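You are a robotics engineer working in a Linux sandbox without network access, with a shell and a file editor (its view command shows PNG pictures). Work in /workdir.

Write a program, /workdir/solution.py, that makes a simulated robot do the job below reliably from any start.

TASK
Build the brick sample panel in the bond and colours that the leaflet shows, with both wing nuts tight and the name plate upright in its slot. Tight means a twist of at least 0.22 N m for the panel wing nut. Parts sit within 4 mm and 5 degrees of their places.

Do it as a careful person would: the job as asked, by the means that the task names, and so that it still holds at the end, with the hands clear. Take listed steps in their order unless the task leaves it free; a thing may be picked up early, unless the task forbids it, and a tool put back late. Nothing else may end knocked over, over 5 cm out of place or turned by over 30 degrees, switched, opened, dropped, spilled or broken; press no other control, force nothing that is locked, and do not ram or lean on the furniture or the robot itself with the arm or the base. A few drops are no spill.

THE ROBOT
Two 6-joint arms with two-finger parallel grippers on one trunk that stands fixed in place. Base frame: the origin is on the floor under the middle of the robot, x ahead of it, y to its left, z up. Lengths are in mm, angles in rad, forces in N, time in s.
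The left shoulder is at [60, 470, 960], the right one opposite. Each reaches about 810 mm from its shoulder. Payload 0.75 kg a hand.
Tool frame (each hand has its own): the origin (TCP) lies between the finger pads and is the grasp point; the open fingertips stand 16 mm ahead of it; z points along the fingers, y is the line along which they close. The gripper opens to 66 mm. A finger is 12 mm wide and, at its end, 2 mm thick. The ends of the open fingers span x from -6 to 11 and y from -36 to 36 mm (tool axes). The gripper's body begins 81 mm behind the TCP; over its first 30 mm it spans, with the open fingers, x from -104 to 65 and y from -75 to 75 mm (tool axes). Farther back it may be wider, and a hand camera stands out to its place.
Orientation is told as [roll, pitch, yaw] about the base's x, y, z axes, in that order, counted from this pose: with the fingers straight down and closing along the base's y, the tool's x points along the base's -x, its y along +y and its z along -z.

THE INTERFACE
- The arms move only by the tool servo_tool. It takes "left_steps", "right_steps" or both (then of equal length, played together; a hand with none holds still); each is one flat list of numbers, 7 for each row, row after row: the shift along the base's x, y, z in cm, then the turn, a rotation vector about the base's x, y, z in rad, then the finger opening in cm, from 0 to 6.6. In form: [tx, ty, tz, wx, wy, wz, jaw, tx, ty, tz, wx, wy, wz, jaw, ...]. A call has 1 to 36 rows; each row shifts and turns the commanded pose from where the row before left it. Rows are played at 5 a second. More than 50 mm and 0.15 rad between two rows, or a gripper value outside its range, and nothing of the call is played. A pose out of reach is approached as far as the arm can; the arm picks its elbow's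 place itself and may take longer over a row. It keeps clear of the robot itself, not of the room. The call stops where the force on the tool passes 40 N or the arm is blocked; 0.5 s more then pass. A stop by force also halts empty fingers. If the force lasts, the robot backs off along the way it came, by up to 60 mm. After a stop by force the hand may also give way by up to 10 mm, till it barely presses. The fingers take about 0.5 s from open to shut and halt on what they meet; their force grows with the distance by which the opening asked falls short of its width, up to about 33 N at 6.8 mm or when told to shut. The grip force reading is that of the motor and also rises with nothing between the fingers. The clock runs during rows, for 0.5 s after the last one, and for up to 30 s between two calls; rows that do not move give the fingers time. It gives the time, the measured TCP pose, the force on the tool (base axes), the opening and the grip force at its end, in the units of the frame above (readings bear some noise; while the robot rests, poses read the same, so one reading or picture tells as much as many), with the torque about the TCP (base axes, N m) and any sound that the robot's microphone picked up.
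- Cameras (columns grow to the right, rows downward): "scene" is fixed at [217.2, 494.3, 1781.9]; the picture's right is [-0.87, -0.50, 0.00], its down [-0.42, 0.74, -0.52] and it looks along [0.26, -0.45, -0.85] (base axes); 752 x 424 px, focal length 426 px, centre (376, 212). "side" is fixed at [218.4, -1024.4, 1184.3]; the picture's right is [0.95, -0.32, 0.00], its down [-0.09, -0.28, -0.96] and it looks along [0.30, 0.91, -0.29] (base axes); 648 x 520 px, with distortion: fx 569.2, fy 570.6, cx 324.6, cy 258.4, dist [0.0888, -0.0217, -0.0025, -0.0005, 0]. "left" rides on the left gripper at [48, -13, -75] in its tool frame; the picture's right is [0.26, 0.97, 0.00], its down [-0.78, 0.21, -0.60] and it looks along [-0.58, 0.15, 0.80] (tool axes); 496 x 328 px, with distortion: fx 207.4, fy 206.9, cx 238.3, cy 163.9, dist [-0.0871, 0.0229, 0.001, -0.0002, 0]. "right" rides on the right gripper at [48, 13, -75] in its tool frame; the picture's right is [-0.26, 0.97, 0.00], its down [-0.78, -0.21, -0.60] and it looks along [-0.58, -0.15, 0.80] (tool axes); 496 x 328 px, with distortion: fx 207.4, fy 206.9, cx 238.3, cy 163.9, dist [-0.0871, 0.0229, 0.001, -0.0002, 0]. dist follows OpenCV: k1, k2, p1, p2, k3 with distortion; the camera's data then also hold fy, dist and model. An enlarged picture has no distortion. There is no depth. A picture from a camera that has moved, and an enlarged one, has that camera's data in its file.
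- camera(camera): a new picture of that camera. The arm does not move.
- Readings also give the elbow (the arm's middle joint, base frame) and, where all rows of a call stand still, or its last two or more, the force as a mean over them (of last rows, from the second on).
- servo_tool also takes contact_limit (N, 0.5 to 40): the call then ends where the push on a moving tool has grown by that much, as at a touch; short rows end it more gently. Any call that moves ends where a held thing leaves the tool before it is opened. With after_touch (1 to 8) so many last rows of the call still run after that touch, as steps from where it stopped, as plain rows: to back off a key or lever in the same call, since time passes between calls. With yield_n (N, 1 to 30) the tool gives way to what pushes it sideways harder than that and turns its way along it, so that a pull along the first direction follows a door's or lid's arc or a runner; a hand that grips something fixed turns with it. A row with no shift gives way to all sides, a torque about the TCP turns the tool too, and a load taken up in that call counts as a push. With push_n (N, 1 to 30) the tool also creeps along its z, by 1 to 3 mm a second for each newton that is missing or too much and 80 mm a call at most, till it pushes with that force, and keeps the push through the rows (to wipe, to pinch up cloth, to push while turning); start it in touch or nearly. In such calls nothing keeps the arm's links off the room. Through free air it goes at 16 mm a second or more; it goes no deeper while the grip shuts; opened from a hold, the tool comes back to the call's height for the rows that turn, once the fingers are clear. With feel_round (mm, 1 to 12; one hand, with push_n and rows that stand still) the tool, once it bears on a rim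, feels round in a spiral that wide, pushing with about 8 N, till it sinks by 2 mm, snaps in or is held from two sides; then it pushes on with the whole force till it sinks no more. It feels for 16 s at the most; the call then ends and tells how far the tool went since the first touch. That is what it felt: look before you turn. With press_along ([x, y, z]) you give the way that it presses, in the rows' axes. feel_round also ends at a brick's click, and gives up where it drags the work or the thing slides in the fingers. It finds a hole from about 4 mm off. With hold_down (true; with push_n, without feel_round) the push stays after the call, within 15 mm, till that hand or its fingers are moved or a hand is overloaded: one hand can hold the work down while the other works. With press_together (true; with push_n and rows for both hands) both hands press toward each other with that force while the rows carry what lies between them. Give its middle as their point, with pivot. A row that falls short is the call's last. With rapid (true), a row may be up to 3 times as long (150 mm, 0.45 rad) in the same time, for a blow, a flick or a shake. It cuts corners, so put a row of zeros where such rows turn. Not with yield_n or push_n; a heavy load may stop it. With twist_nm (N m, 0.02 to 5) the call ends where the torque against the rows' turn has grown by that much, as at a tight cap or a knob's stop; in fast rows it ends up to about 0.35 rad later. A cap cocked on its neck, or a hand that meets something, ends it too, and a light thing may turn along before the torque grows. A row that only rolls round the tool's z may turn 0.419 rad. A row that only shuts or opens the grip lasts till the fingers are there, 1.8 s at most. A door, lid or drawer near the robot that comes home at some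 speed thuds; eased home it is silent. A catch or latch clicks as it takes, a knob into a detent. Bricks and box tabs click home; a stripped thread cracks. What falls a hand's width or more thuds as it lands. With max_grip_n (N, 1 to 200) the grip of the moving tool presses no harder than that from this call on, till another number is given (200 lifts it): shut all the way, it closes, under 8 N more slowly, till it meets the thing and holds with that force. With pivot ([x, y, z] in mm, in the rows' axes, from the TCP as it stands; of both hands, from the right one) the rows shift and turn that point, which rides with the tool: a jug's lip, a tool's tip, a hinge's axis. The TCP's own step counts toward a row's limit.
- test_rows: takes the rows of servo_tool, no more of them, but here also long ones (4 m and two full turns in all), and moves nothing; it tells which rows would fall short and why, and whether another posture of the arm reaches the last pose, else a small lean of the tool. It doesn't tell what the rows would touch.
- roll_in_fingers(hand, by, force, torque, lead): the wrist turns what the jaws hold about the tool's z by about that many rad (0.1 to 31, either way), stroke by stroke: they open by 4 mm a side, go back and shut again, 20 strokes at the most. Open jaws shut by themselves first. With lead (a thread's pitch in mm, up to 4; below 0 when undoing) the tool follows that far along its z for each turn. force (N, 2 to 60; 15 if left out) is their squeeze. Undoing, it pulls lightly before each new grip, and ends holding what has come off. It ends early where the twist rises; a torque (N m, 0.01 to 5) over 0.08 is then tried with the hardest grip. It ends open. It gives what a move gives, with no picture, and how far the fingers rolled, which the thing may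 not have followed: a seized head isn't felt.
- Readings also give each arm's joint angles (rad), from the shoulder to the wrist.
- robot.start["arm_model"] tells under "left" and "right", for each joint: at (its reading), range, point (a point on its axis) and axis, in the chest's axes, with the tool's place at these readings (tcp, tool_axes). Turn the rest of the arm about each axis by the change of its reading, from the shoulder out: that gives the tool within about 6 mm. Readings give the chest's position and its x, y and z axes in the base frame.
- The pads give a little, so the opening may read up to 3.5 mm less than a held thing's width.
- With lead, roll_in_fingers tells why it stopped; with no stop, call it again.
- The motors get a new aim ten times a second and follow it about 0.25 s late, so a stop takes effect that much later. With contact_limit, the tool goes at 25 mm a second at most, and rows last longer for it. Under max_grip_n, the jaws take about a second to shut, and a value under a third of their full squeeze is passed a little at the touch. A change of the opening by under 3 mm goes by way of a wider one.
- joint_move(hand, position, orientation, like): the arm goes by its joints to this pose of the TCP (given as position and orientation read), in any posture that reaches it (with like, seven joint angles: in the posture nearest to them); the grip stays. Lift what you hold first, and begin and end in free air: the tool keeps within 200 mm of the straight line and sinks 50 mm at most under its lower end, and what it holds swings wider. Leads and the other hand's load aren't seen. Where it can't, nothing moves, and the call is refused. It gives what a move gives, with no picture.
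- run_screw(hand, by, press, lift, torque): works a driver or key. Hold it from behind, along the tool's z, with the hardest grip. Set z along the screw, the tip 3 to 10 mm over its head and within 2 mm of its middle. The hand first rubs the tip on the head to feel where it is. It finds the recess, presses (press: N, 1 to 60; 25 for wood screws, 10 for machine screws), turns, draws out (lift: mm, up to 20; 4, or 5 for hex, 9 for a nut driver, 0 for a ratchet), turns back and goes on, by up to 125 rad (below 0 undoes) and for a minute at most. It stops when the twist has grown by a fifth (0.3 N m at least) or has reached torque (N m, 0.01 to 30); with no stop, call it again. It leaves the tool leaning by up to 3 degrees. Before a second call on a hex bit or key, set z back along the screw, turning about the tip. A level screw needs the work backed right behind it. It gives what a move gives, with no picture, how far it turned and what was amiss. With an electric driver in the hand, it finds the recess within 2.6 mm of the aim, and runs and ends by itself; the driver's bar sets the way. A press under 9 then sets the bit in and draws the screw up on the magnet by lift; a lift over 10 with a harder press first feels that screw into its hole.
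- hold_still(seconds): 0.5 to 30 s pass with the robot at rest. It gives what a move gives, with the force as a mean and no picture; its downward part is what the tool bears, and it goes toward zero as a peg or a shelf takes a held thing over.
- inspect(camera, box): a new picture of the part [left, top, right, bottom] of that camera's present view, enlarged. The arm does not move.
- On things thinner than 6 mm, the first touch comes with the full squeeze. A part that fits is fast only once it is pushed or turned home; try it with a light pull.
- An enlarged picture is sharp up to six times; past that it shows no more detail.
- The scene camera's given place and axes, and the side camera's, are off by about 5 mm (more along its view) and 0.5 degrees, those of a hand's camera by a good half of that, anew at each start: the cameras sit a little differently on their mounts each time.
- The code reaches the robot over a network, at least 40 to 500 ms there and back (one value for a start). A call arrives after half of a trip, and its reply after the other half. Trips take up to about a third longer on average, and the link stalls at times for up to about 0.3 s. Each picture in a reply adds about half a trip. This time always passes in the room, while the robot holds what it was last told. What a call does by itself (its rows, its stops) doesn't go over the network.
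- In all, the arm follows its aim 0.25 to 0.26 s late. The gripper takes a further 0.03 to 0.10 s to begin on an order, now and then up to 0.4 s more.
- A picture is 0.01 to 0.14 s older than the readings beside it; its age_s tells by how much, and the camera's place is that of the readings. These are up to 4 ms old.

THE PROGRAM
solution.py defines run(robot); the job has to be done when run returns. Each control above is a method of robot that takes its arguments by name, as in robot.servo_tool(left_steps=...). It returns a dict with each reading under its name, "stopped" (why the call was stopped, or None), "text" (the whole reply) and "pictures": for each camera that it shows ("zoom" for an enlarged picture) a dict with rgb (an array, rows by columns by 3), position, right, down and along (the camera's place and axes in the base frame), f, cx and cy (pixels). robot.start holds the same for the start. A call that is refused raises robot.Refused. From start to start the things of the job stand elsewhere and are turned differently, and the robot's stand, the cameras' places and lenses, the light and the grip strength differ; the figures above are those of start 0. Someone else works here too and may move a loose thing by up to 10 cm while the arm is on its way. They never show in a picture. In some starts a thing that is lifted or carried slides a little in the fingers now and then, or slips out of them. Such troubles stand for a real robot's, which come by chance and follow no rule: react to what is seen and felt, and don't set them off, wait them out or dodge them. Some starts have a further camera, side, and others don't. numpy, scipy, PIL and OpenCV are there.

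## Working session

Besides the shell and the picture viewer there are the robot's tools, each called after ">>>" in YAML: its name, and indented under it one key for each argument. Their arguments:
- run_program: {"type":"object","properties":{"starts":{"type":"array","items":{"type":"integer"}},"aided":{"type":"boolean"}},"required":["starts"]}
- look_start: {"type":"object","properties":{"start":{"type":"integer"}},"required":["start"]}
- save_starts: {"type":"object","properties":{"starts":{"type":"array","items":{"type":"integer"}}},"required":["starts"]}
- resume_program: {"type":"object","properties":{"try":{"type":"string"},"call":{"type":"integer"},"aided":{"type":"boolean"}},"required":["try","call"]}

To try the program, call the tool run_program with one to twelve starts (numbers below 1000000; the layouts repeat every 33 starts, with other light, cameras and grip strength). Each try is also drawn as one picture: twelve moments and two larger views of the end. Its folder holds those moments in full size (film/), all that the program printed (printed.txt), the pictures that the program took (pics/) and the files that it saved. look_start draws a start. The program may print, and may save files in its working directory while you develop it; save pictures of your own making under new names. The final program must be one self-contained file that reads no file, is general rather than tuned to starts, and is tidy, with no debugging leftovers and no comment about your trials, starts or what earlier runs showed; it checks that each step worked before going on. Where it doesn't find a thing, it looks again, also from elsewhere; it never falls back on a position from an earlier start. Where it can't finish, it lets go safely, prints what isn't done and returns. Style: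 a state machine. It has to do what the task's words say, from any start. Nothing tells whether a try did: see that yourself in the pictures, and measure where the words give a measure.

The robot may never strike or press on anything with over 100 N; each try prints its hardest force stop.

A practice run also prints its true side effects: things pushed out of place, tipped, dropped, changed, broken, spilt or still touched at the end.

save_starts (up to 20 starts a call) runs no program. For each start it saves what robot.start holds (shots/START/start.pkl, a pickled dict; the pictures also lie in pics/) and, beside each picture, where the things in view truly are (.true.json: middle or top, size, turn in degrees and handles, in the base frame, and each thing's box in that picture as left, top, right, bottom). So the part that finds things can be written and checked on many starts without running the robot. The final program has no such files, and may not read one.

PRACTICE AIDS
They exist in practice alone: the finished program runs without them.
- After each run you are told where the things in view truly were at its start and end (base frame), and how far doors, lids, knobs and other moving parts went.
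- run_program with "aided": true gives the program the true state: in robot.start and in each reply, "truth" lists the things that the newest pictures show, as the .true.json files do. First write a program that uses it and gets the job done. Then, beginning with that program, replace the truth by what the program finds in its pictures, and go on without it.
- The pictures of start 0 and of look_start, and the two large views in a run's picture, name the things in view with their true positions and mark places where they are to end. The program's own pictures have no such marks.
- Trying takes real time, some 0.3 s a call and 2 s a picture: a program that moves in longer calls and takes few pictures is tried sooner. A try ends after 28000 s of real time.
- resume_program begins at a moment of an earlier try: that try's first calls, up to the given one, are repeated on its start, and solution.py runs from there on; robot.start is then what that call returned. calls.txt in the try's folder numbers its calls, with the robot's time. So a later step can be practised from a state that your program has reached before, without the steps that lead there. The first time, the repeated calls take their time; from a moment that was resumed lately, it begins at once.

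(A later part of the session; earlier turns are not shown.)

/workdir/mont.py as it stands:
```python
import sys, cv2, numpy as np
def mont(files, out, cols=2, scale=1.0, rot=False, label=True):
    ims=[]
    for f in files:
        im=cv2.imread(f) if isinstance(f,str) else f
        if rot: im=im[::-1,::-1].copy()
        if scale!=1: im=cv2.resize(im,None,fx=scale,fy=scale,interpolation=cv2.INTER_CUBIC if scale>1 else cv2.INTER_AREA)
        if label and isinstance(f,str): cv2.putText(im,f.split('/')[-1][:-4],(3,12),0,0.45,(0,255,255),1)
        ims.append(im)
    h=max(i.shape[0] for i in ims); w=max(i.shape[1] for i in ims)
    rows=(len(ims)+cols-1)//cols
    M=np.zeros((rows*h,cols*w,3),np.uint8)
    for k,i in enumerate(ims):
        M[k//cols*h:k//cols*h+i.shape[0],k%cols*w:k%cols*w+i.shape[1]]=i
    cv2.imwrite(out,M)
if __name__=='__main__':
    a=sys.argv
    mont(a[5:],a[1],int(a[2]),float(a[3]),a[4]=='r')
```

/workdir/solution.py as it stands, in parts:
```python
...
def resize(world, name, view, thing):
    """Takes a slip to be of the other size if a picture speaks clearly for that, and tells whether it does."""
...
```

View /workdir/v/a.png

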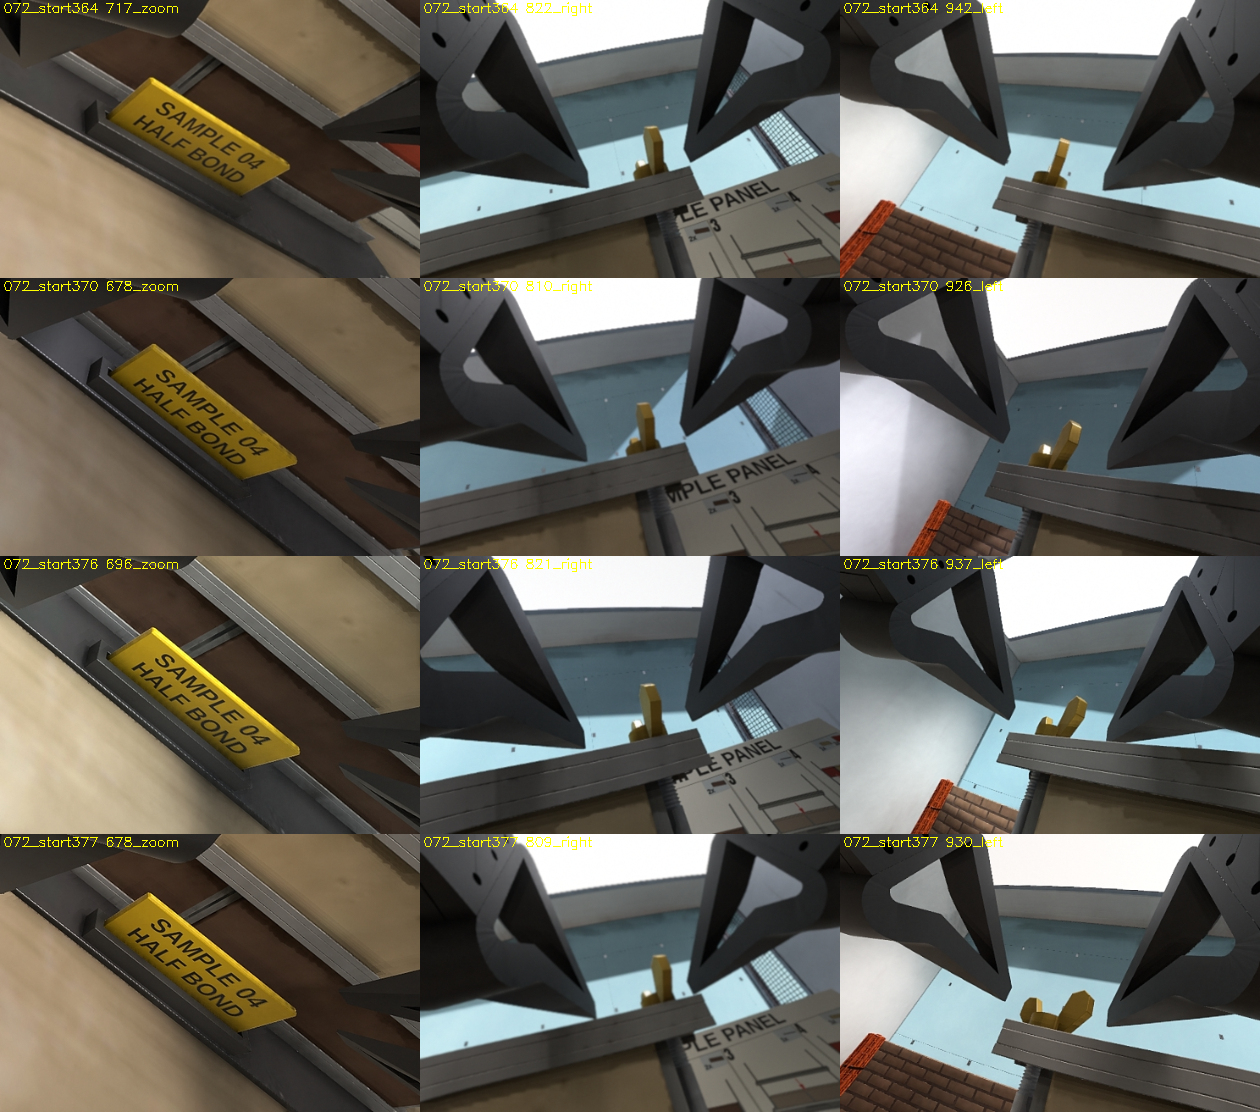

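```bash
cd /workdir; cmp solution.py /tmp/solution_072.py && echo same; wc -l solution.py; ls | head -80
```

```text
same
3653 solution.py
__pycache__
at.py
build.py
clean.py
dev.py
ed.py
endv.py
f1.txt
fork.py
fr.py
kp.py
lg
lib.py
lo
mont.py
multi.py
o1.txt
o2.txt
off.py
old
ov
p.prof
pics
rec.py
replay.py
rp.py
rr.py
rs.py
runs
shots
show.py
sol_full.py
sol_gather.py
sol_panel.py
solution.py
src
start0
t1.py
t10.py
t11.py
t12.py
t13.py
t14.py
t15.py
t16.py
t17.py
t2.py
t20.py
t21.py
t22.py
t23.py
t24.py
t25.py
t26.py
t27.py
t28.py
t29.py
t3.py
t30.py
t31.py
t32.py
t33.py
t34.py
t35.py
t36.py
t37.py
t38.py
t39.py
t4.py
t40.py
t41.py
t42.py
t5.py
t6.py
t7.py
t8.py
t9.py
truths.py
v
```

>>> run_program:
  starts: [378,380,382,400]
  aided: false

```text
start 378: the program ran to its end; ended at 1757 s after 870 calls; force stops 0; side effects: none; picture: runs/073_start378/film.png
truly, at the start (base frame, mm): brick slip middle [343.0, 386.0, 768.0], turned -96.0 degrees; brick slip middle [414.0, -406.0, 768.0], turned -86.0 degrees; joint rail middle [352.0, 42.0, 746.0], turned -92.0 degrees; half brick slip middle [542.0, 270.0, 768.0], turned -92.0 degrees; brick slip middle [349.0, -377.0, 768.0], turned -89.0 degrees; half brick slip middle [592.0, 294.0, 768.0], turned -93.0 degrees; joint rail middle [419.0, 11.0, 746.0], turned -91.0 degrees; brick slip middle [478.0, 400.0, 768.0], turned -88.0 degrees; brick slip middle [474.0, -383.0, 768.0], turned -95.0 degrees; joint rail middle [464.0, -10.0, 746.0], turned -90.0 degrees; half brick slip middle [537.0, -315.0, 768.0], turned -88.0 degrees; brick slip middle [408.0, 362.0, 768.0], turned -85.0 degrees; half brick slip middle [602.0, -333.0, 768.0], turned -68.0 degrees; joint rail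 middle [535.0, -19.0, 746.0], turned -87.0 degrees; name plate middle [640.0, 325.0, 768.0], turned -90.0 degrees; panel wing nut middle [559.0, -440.0, 751.0], turned -121.0 degrees
truly, at the end (base frame, mm): brick slip middle [620.0, 93.0, 908.0], turned -90.0 degrees; brick slip middle [620.0, -113.0, 908.0], turned -90.0 degrees; joint rail middle [620.0, -10.0, 814.0], turned -90.0 degrees; half brick slip middle [620.0, 144.0, 845.0], turned -90.0 degrees; brick slip middle [620.0, -9.0, 845.0], turned -90.0 degrees; half brick slip middle [620.0, -164.0, 845.0], turned -90.0 degrees; joint rail middle [620.0, -10.0, 877.0], turned -90.0 degrees; brick slip middle [620.0, 93.0, 782.0], turned -90.0 degrees; brick slip middle [620.0, -113.0, 782.0], turned -90.0 degrees; joint rail middle [620.0, -11.0, 940.0], turned -90.0 degrees; half brick slip middle [620.0, 144.0, 971.0], turned -90.0 degrees; brick slip middle [621.0, -10.0, 971.0], turned -90.0 degrees; half brick slip middle [621.0, -164.0, 971.0], turned -90.0 degrees; joint rail middle [621.0, -11.0, 1003.0], turned -90.0 degrees; name plate middle [572.0, -11.0, 768.0], turned -90.0 degrees; panel wing nut middle [620.0, -219.0, 1017.0], turned -171.0 degrees
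Trouble: the half buff has left the fingers
Trouble: the nut is not where it was

start 380: the program ran to its end; ended at 1910 s after 902 calls; force stops 0; side effects: none; picture: runs/073_start380/film.png
truly, at the start (base frame, mm): brick slip middle [400.0, 305.0, 768.0], turned -81.0 degrees; brick slip middle [460.0, -411.0, 768.0], turned -93.0 degrees; joint rail middle [398.0, -75.0, 746.0], turned -93.0 degrees; half brick slip middle [586.0, 243.0, 768.0], turned -90.0 degrees; brick slip middle [414.0, -418.0, 768.0], turned -90.0 degrees; half brick slip middle [759.0, 215.0, 768.0], turned -125.0 degrees; joint rail middle [460.0, -60.0, 746.0], turned -90.0 degrees; brick slip middle [525.0, 335.0, 768.0], turned -86.0 degrees; brick slip middle [518.0, -404.0, 768.0], turned -84.0 degrees; joint rail middle [513.0, -62.0, 746.0], turned -90.0 degrees; half brick slip middle [581.0, -358.0, 768.0], turned -97.0 degrees; brick slip middle [453.0, 324.0, 768.0], turned -90.0 degrees; half brick slip middle [647.0, -394.0, 768.0], turned -76.0 degrees; joint rail middle [585.0, -51.0, 746.0], turned -91.0 degrees; name plate middle [690.0, 275.0, 768.0], turned -90.0 degrees; panel wing nut middle [628.0, -522.0, 751.0], turned -67.0 degrees
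truly, at the end (base frame, mm): brick slip middle [670.0, 43.0, 782.0], turned -90.0 degrees; brick slip middle [670.0, -163.0, 908.0], turned -90.0 degrees; joint rail middle [670.0, -60.0, 814.0], turned -90.0 degrees; half brick slip middle [670.0, 94.0, 845.0], turned -90.0 degrees; brick slip middle [670.0, -59.0, 845.0], turned -90.0 degrees; half brick slip middle [670.0, -214.0, 845.0], turned -90.0 degrees; joint rail middle [670.0, -60.0, 877.0], turned -90.0 degrees; brick slip middle [670.0, 43.0, 908.0], turned -90.0 degrees; brick slip middle [670.0, -163.0, 782.0], turned -90.0 degrees; joint rail middle [670.0, -61.0, 940.0], turned -90.0 degrees; half brick slip middle [671.0, 94.0, 971.0], turned -90.0 degrees; brick slip middle [671.0, -60.0, 971.0], turned -90.0 degrees; half brick slip middle [670.0, -214.0, 971.0], turned -90.0 degrees; joint rail middle [671.0, -59.0, 1003.0], turned -90.0 degrees; name plate middle [622.0, -61.0, 768.0], turned -90.0 degrees; panel wing nut middle [670.0, -269.0, 1017.0], turned 174.0 degrees
Trouble: the rail has left the fingers

start 382: the program ran to its end; ended at 1672 s after 864 calls; force stops 0; side effects: none; picture: runs/073_start382/film.png
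truly, at the start (base frame, mm): brick slip middle [362.0, 349.0, 768.0], turned -100.0 degrees; brick slip middle [396.0, -392.0, 768.0], turned -90.0 degrees; joint rail middle [351.0, -6.0, 746.0], turned -90.0 degrees; half brick slip middle [525.0, 315.0, 768.0], turned -90.0 degrees; brick slip middle [360.0, -365.0, 768.0], turned -90.0 degrees; half brick slip middle [683.0, 262.0, 768.0], turned -78.0 degrees; joint rail middle [409.0, 6.0, 746.0], turned -88.0 degrees; brick slip middle [477.0, 372.0, 768.0], turned -83.0 degrees; brick slip middle [463.0, -412.0, 768.0], turned -87.0 degrees; joint rail middle [475.0, -30.0, 746.0], turned -90.0 degrees; half brick slip middle [511.0, -379.0, 768.0], turned -92.0 degrees; brick slip middle [415.0, 345.0, 768.0], turned -90.0 degrees; half brick slip middle [605.0, -325.0, 768.0], turned -120.0 degrees; joint rail middle [527.0, -32.0, 746.0], turned -92.0 degrees; name plate middle [640.0, 325.0, 768.0], turned -90.0 degrees; panel wing nut middle [575.0, -421.0, 751.0], turned -123.0 degrees
truly, at the end (base frame, mm): brick slip middle [620.0, 93.0, 908.0], turned -90.0 degrees; brick slip middle [620.0, -113.0, 908.0], turned -90.0 degrees; joint rail middle [620.0, -11.0, 814.0], turned -90.0 degrees; half brick slip middle [619.0, 144.0, 845.0], turned -90.0 degrees; brick slip middle [620.0, -9.0, 845.0], turned -90.0 degrees; half brick slip middle [620.0, -164.0, 845.0], turned -90.0 degrees; joint rail middle [620.0, -11.0, 877.0], turned -90.0 degrees; brick slip middle [620.0, 93.0, 782.0], turned -90.0 degrees; brick slip middle [620.0, -113.0, 782.0], turned -90.0 degrees; joint rail middle [620.0, -10.0, 940.0], turned -90.0 degrees; half brick slip middle [620.0, 144.0, 971.0], turned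 -90.0 degrees; brick slip middle [621.0, -10.0, 971.0], turned -90.0 degrees; half brick slip middle [620.0, -164.0, 971.0], turned -90.0 degrees; joint rail middle [621.0, -10.0, 1003.0], turned -90.0 degrees; name plate middle [572.0, -11.0, 768.0], turned -90.0 degrees; panel wing nut middle [620.0, -219.0, 1017.0], turned 174.0 degrees

start 400: the program ran to its end; ended at 1520 s after 838 calls; force stops 0; side effects: none; picture: runs/073_start400/film.png
truly, at the start (base frame, mm): brick slip middle [420.0, 295.0, 768.0], turned -89.0 degrees; brick slip middle [467.0, -445.0, 768.0], turned -96.0 degrees; joint rail middle [398.0, -52.0, 746.0], turned -89.0 degrees; half brick slip middle [591.0, 249.0, 768.0], turned -86.0 degrees; brick slip middle [397.0, -408.0, 768.0], turned -89.0 degrees; half brick slip middle [754.0, 235.0, 768.0], turned -68.0 degrees; joint rail middle [454.0, -89.0, 746.0], turned -91.0 degrees; brick slip middle [508.0, 342.0, 768.0], turned -90.0 degrees; brick slip middle [520.0, -415.0, 768.0], turned -90.0 degrees; joint rail middle [516.0, -40.0, 746.0], turned -92.0 degrees; half brick slip middle [581.0, -385.0, 768.0], turned -92.0 degrees; brick slip middle [467.0, 327.0, 768.0], turned -90.0 degrees; half brick slip middle [650.0, -396.0, 768.0], turned -103.0 degrees; joint rail middle [588.0, -92.0, 746.0], turned -91.0 degrees; name plate middle [690.0, 275.0, 768.0], turned -90.0 degrees; panel wing nut middle [654.0, -494.0, 751.0], turned -116.0 degrees
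truly, at the end (base frame, mm): brick slip middle [671.0, 43.0, 782.0], turned -90.0 degrees; brick slip middle [671.0, -163.0, 782.0], turned -90.0 degrees; joint rail middle [670.0, -60.0, 814.0], turned -90.0 degrees; half brick slip middle [671.0, 94.0, 845.0], turned -90.0 degrees; brick slip middle [671.0, -60.0, 845.0], turned -90.0 degrees; half brick slip middle [670.0, -214.0, 845.0], turned -90.0 degrees; joint rail middle [670.0, -60.0, 877.0], turned -90.0 degrees; brick slip middle [671.0, 43.0, 908.0], turned -90.0 degrees; brick slip middle [670.0, -163.0, 908.0], turned -90.0 degrees; joint rail middle [670.0, -60.0, 940.0], turned -90.0 degrees; half brick slip middle [671.0, 94.0, 971.0], turned -90.0 degrees; brick slip middle [671.0, -59.0, 971.0], turned -90.0 degrees; half brick slip middle [671.0, -214.0, 971.0], turned -90.0 degrees; joint rail middle [671.0, -60.0, 1002.0], turned -90.0 degrees; name plate middle [622.0, -60.0, 768.0], turned -90.0 degrees; panel wing nut middle [670.0, -269.0, 1017.0], turned 150.0 degrees
Trouble: the left hand cannot reach a pose
```

```bash
cd /workdir; python3 endv.py 073_start378 073_start380 073_start382 073_start400; for s in 378 380 382 400; do echo "== $s"; cat runs/073_start$s/printed.txt | head -20; done; cat endv.py
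```

```text
== 378
Trouble: the half buff has left the fingers
Trouble: the nut is not where it was
== 380
Trouble: the rail has left the fingers
== 382
== 400
Trouble: the left hand cannot reach a pose
import sys,glob,os,json,cv2,numpy as np
from mont import mont
ims=[]
for r in sys.argv[1:]:
    d=glob.glob(f'runs/{r}*')[0]; fs=sorted(glob.glob(d+'/pics/*.png'),key=lambda f:int(os.path.basename(f).split('_')[0]))
    meta=[json.load(open(f[:-3]+'json')) for f in fs]
    plate=[f for f,m in zip(fs,meta) if 'zoom' in f and 340<m['position'][0]<520 and m['position'][2]<930][-1]
    right=[f for f in fs if 'right' in f][-1]; left=[f for f in fs if 'left' in f][-1]
    for f in (plate,right,left):
        im=cv2.resize(cv2.imread(f),(420,278)); m=meta[fs.index(f)]
        if m['down'][2]>0.1: im=im[::-1,::-1].copy()
        cv2.putText(im,r+' '+os.path.basename(f)[:-4],(3,12),0,0.45,(0,255,255),1); ims.append(im)
mont(ims,'v/a.png',3)
```

View /workdir/runs/073_start378/film.png

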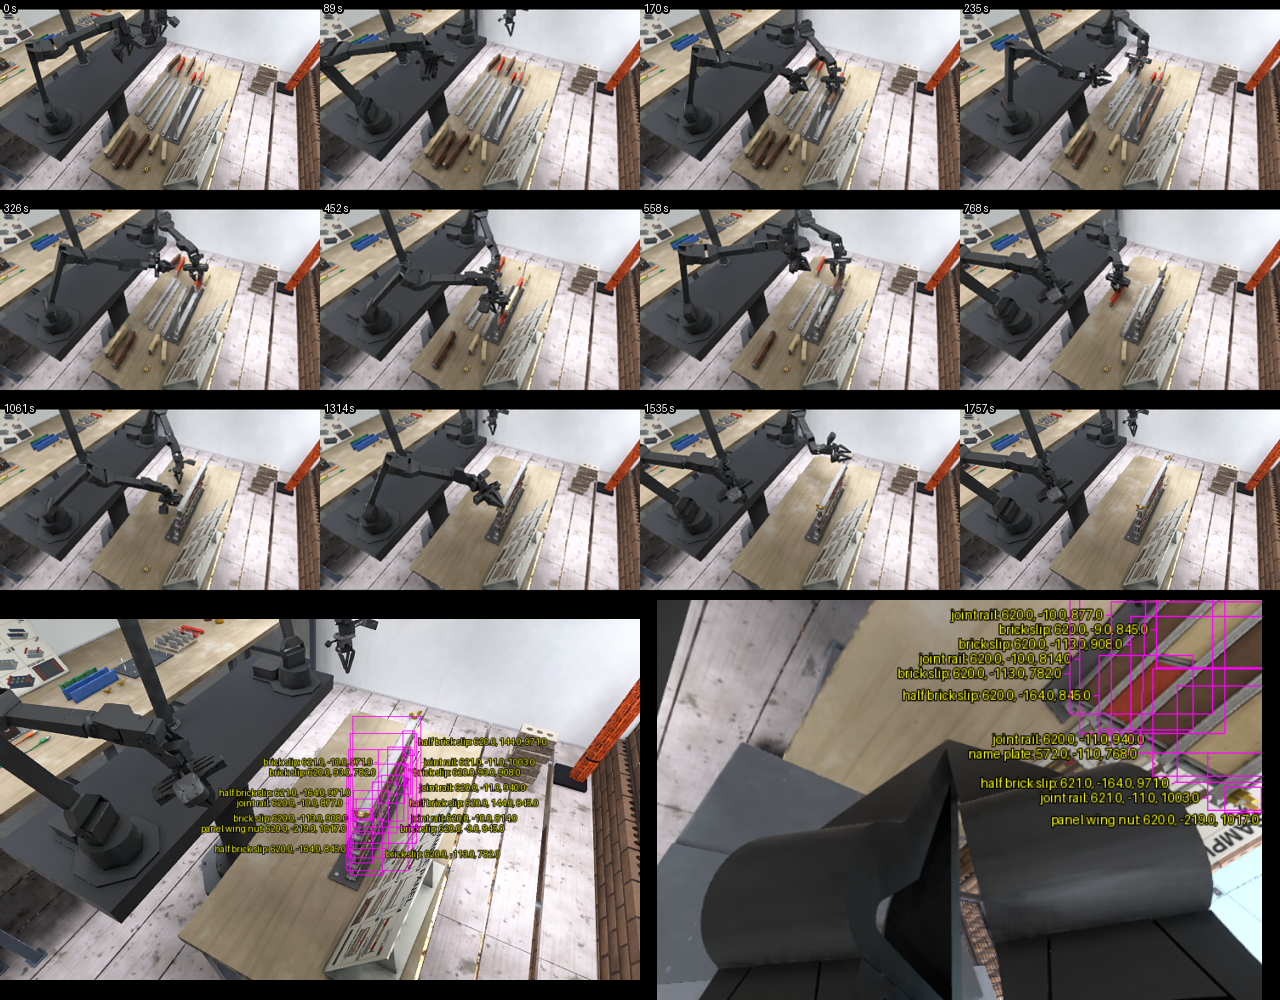

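View /workdir/v/a.png

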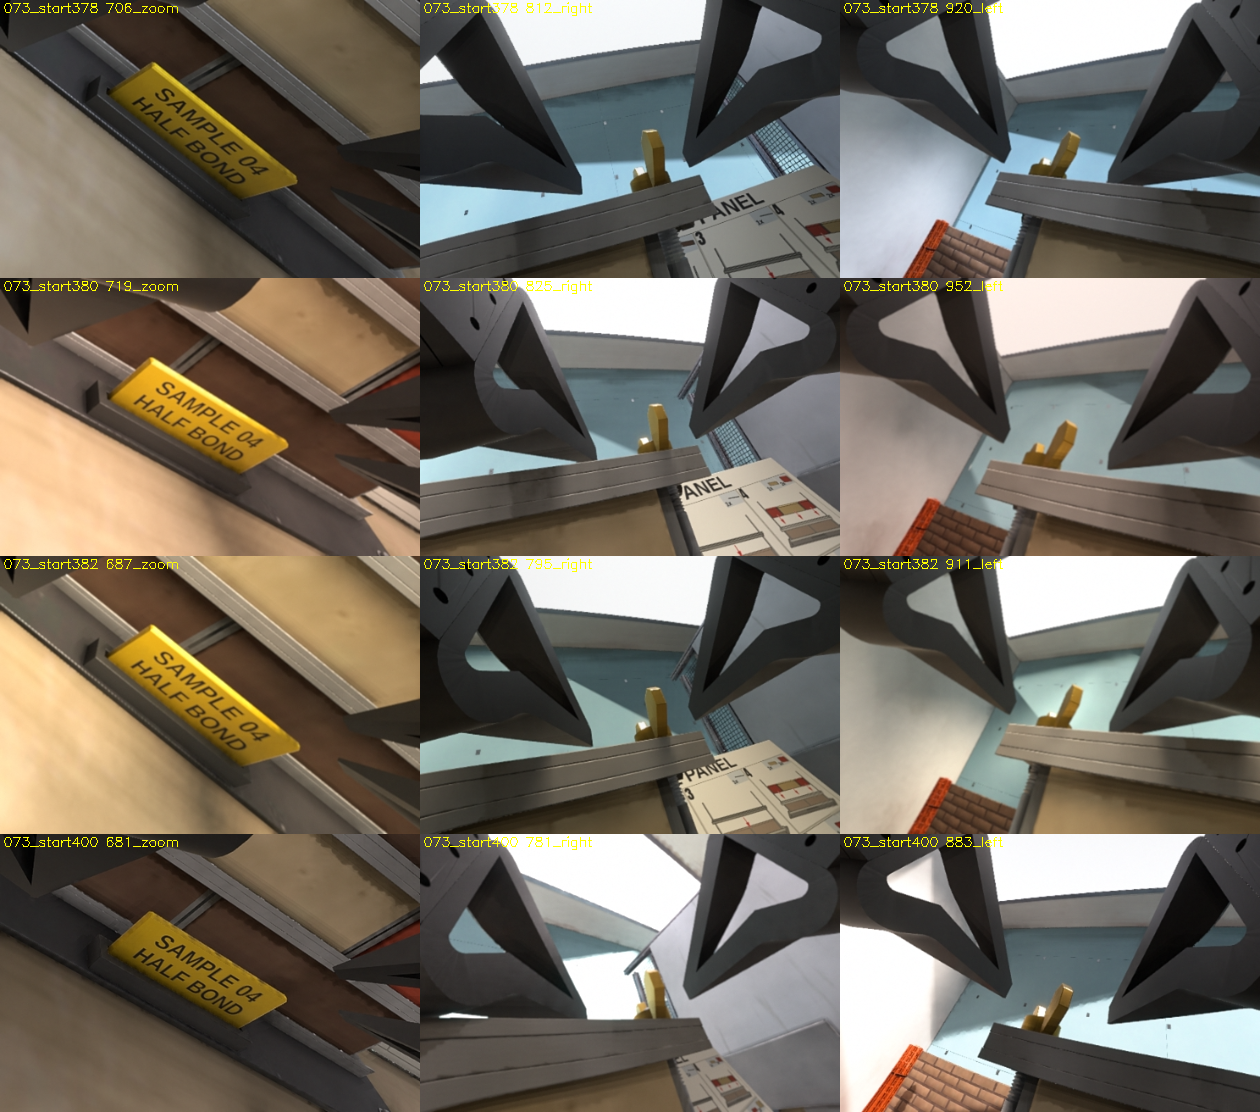

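```bash
cd /workdir; for s in 378 380 382 400; do echo "== $s"; ls runs/073_start$s; grep -n -i "roll_in\|twist" runs/073_start$s/calls.txt | cut -c1-260 | tail -14; done; cmp solution.py /tmp/solution_072.py && echo same; grep -n "open(\|pickle\|imwrite\|truth" solution.py | head
```

```text
== 378
calls.txt
film
film.png
pics
printed.txt
solution.py
== 380
calls.txt
film
film.png
pics
printed.txt
solution.py
== 382
calls.txt
film
film.png
pics
printed.txt
solution.py
== 400
calls.txt
film
film.png
pics
printed.txt
solution.py
same
```

```bash
cd /workdir; ls runs/073_start380/film; tail -5 runs/073_start380/calls.txt | cut -c1-200; grep -n "not where it was\|has left the fingers" solution.py; python3 - <<'E'
import cv2,glob,numpy as np
ims=[]
for s in (378,380,382,400):
    im=cv2.imread(f'runs/073_start{s}/film.png')
    ims.append(cv2.resize(im[409:591,960:1280],(640,364),interpolation=cv2.INTER_CUBIC))
cv2.imwrite('v/b.png',np.vstack([np.hstack(ims[:2]),np.hstack(ims[2:])]))
E
```

```text
00_0s.png
01_104s.png
02_182s.png
03_256s.png
04_355s.png
05_495s.png
06_611s.png
07_854s.png
08_1169s.png
09_1440s.png
10_1685s.png
11_1910s.png
898 1899.8 s servo_tool
899 1903.2 s servo_tool
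900 1905.8 s servo_tool
901 1908.8 s servo_tool
902 1910.2 s servo_tool
1392:                raise Trouble(f'the {hand.held.kind} has left the fingers')
1721:# Finding the things of the job, at the start and whenever one is not where it was
2210:        raise Trouble(f'the {thing.kind} is not where it was')
3634:    """Forgets a thing that has left the fingers."""
```

View /workdir/runs/073_start380/film.png

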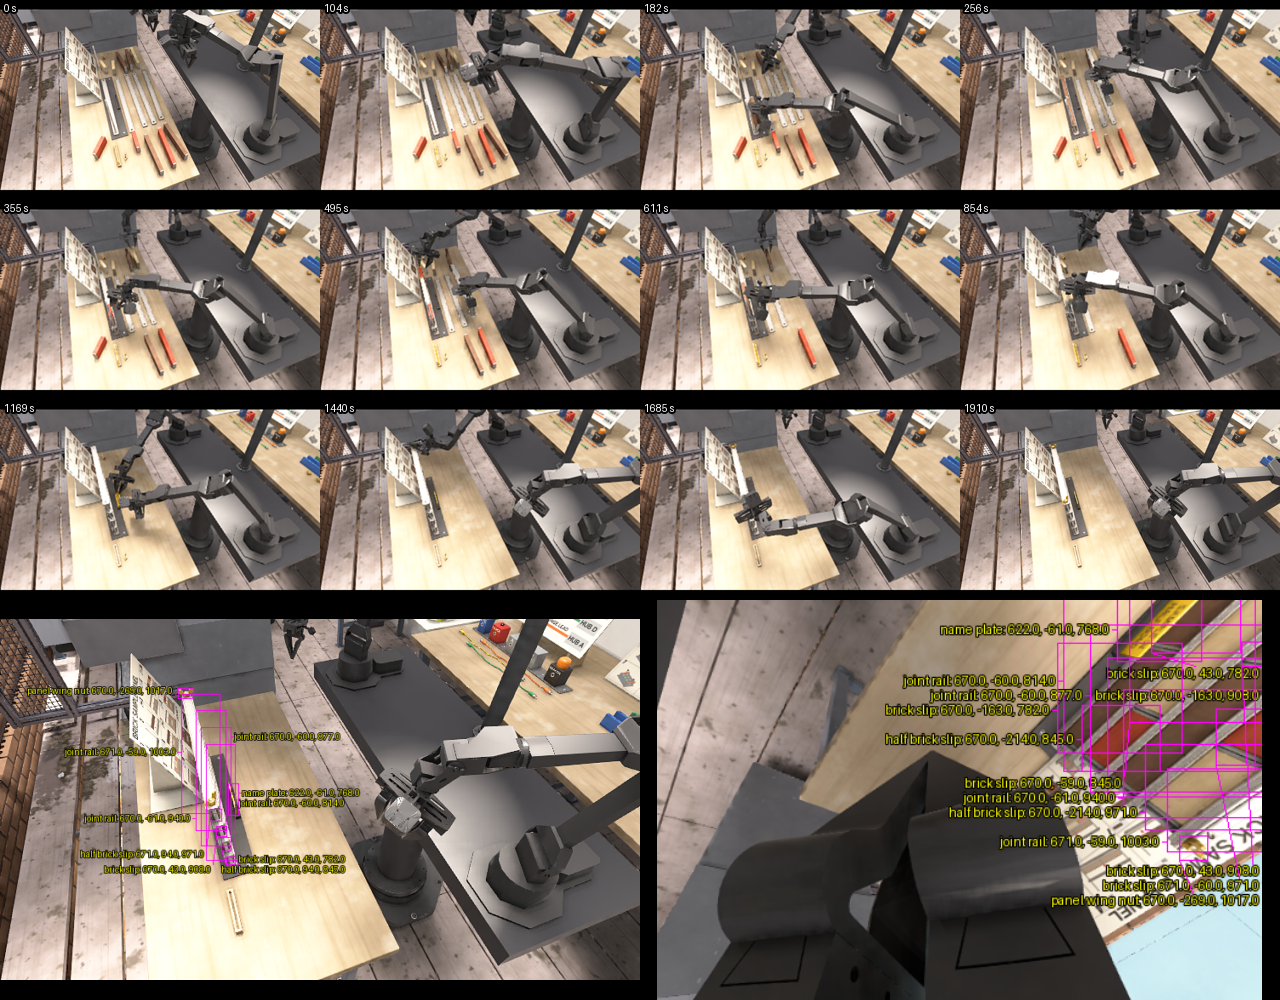

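View /workdir/v/b.png

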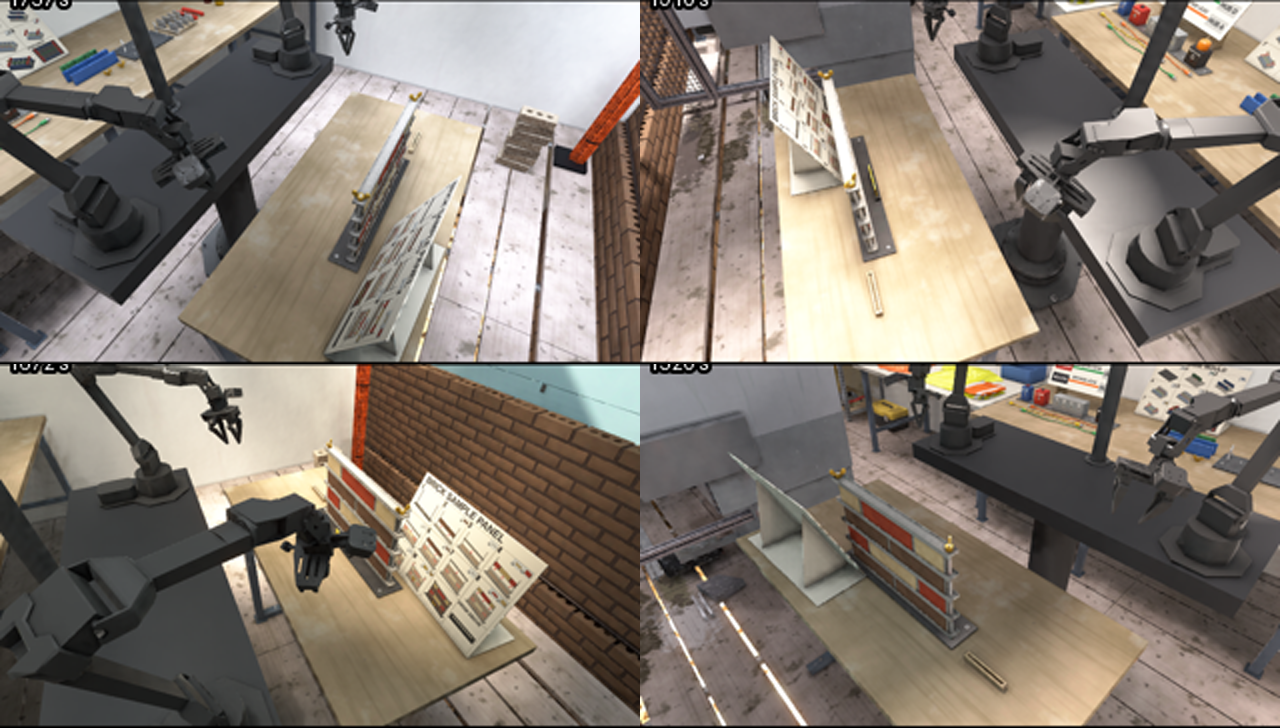

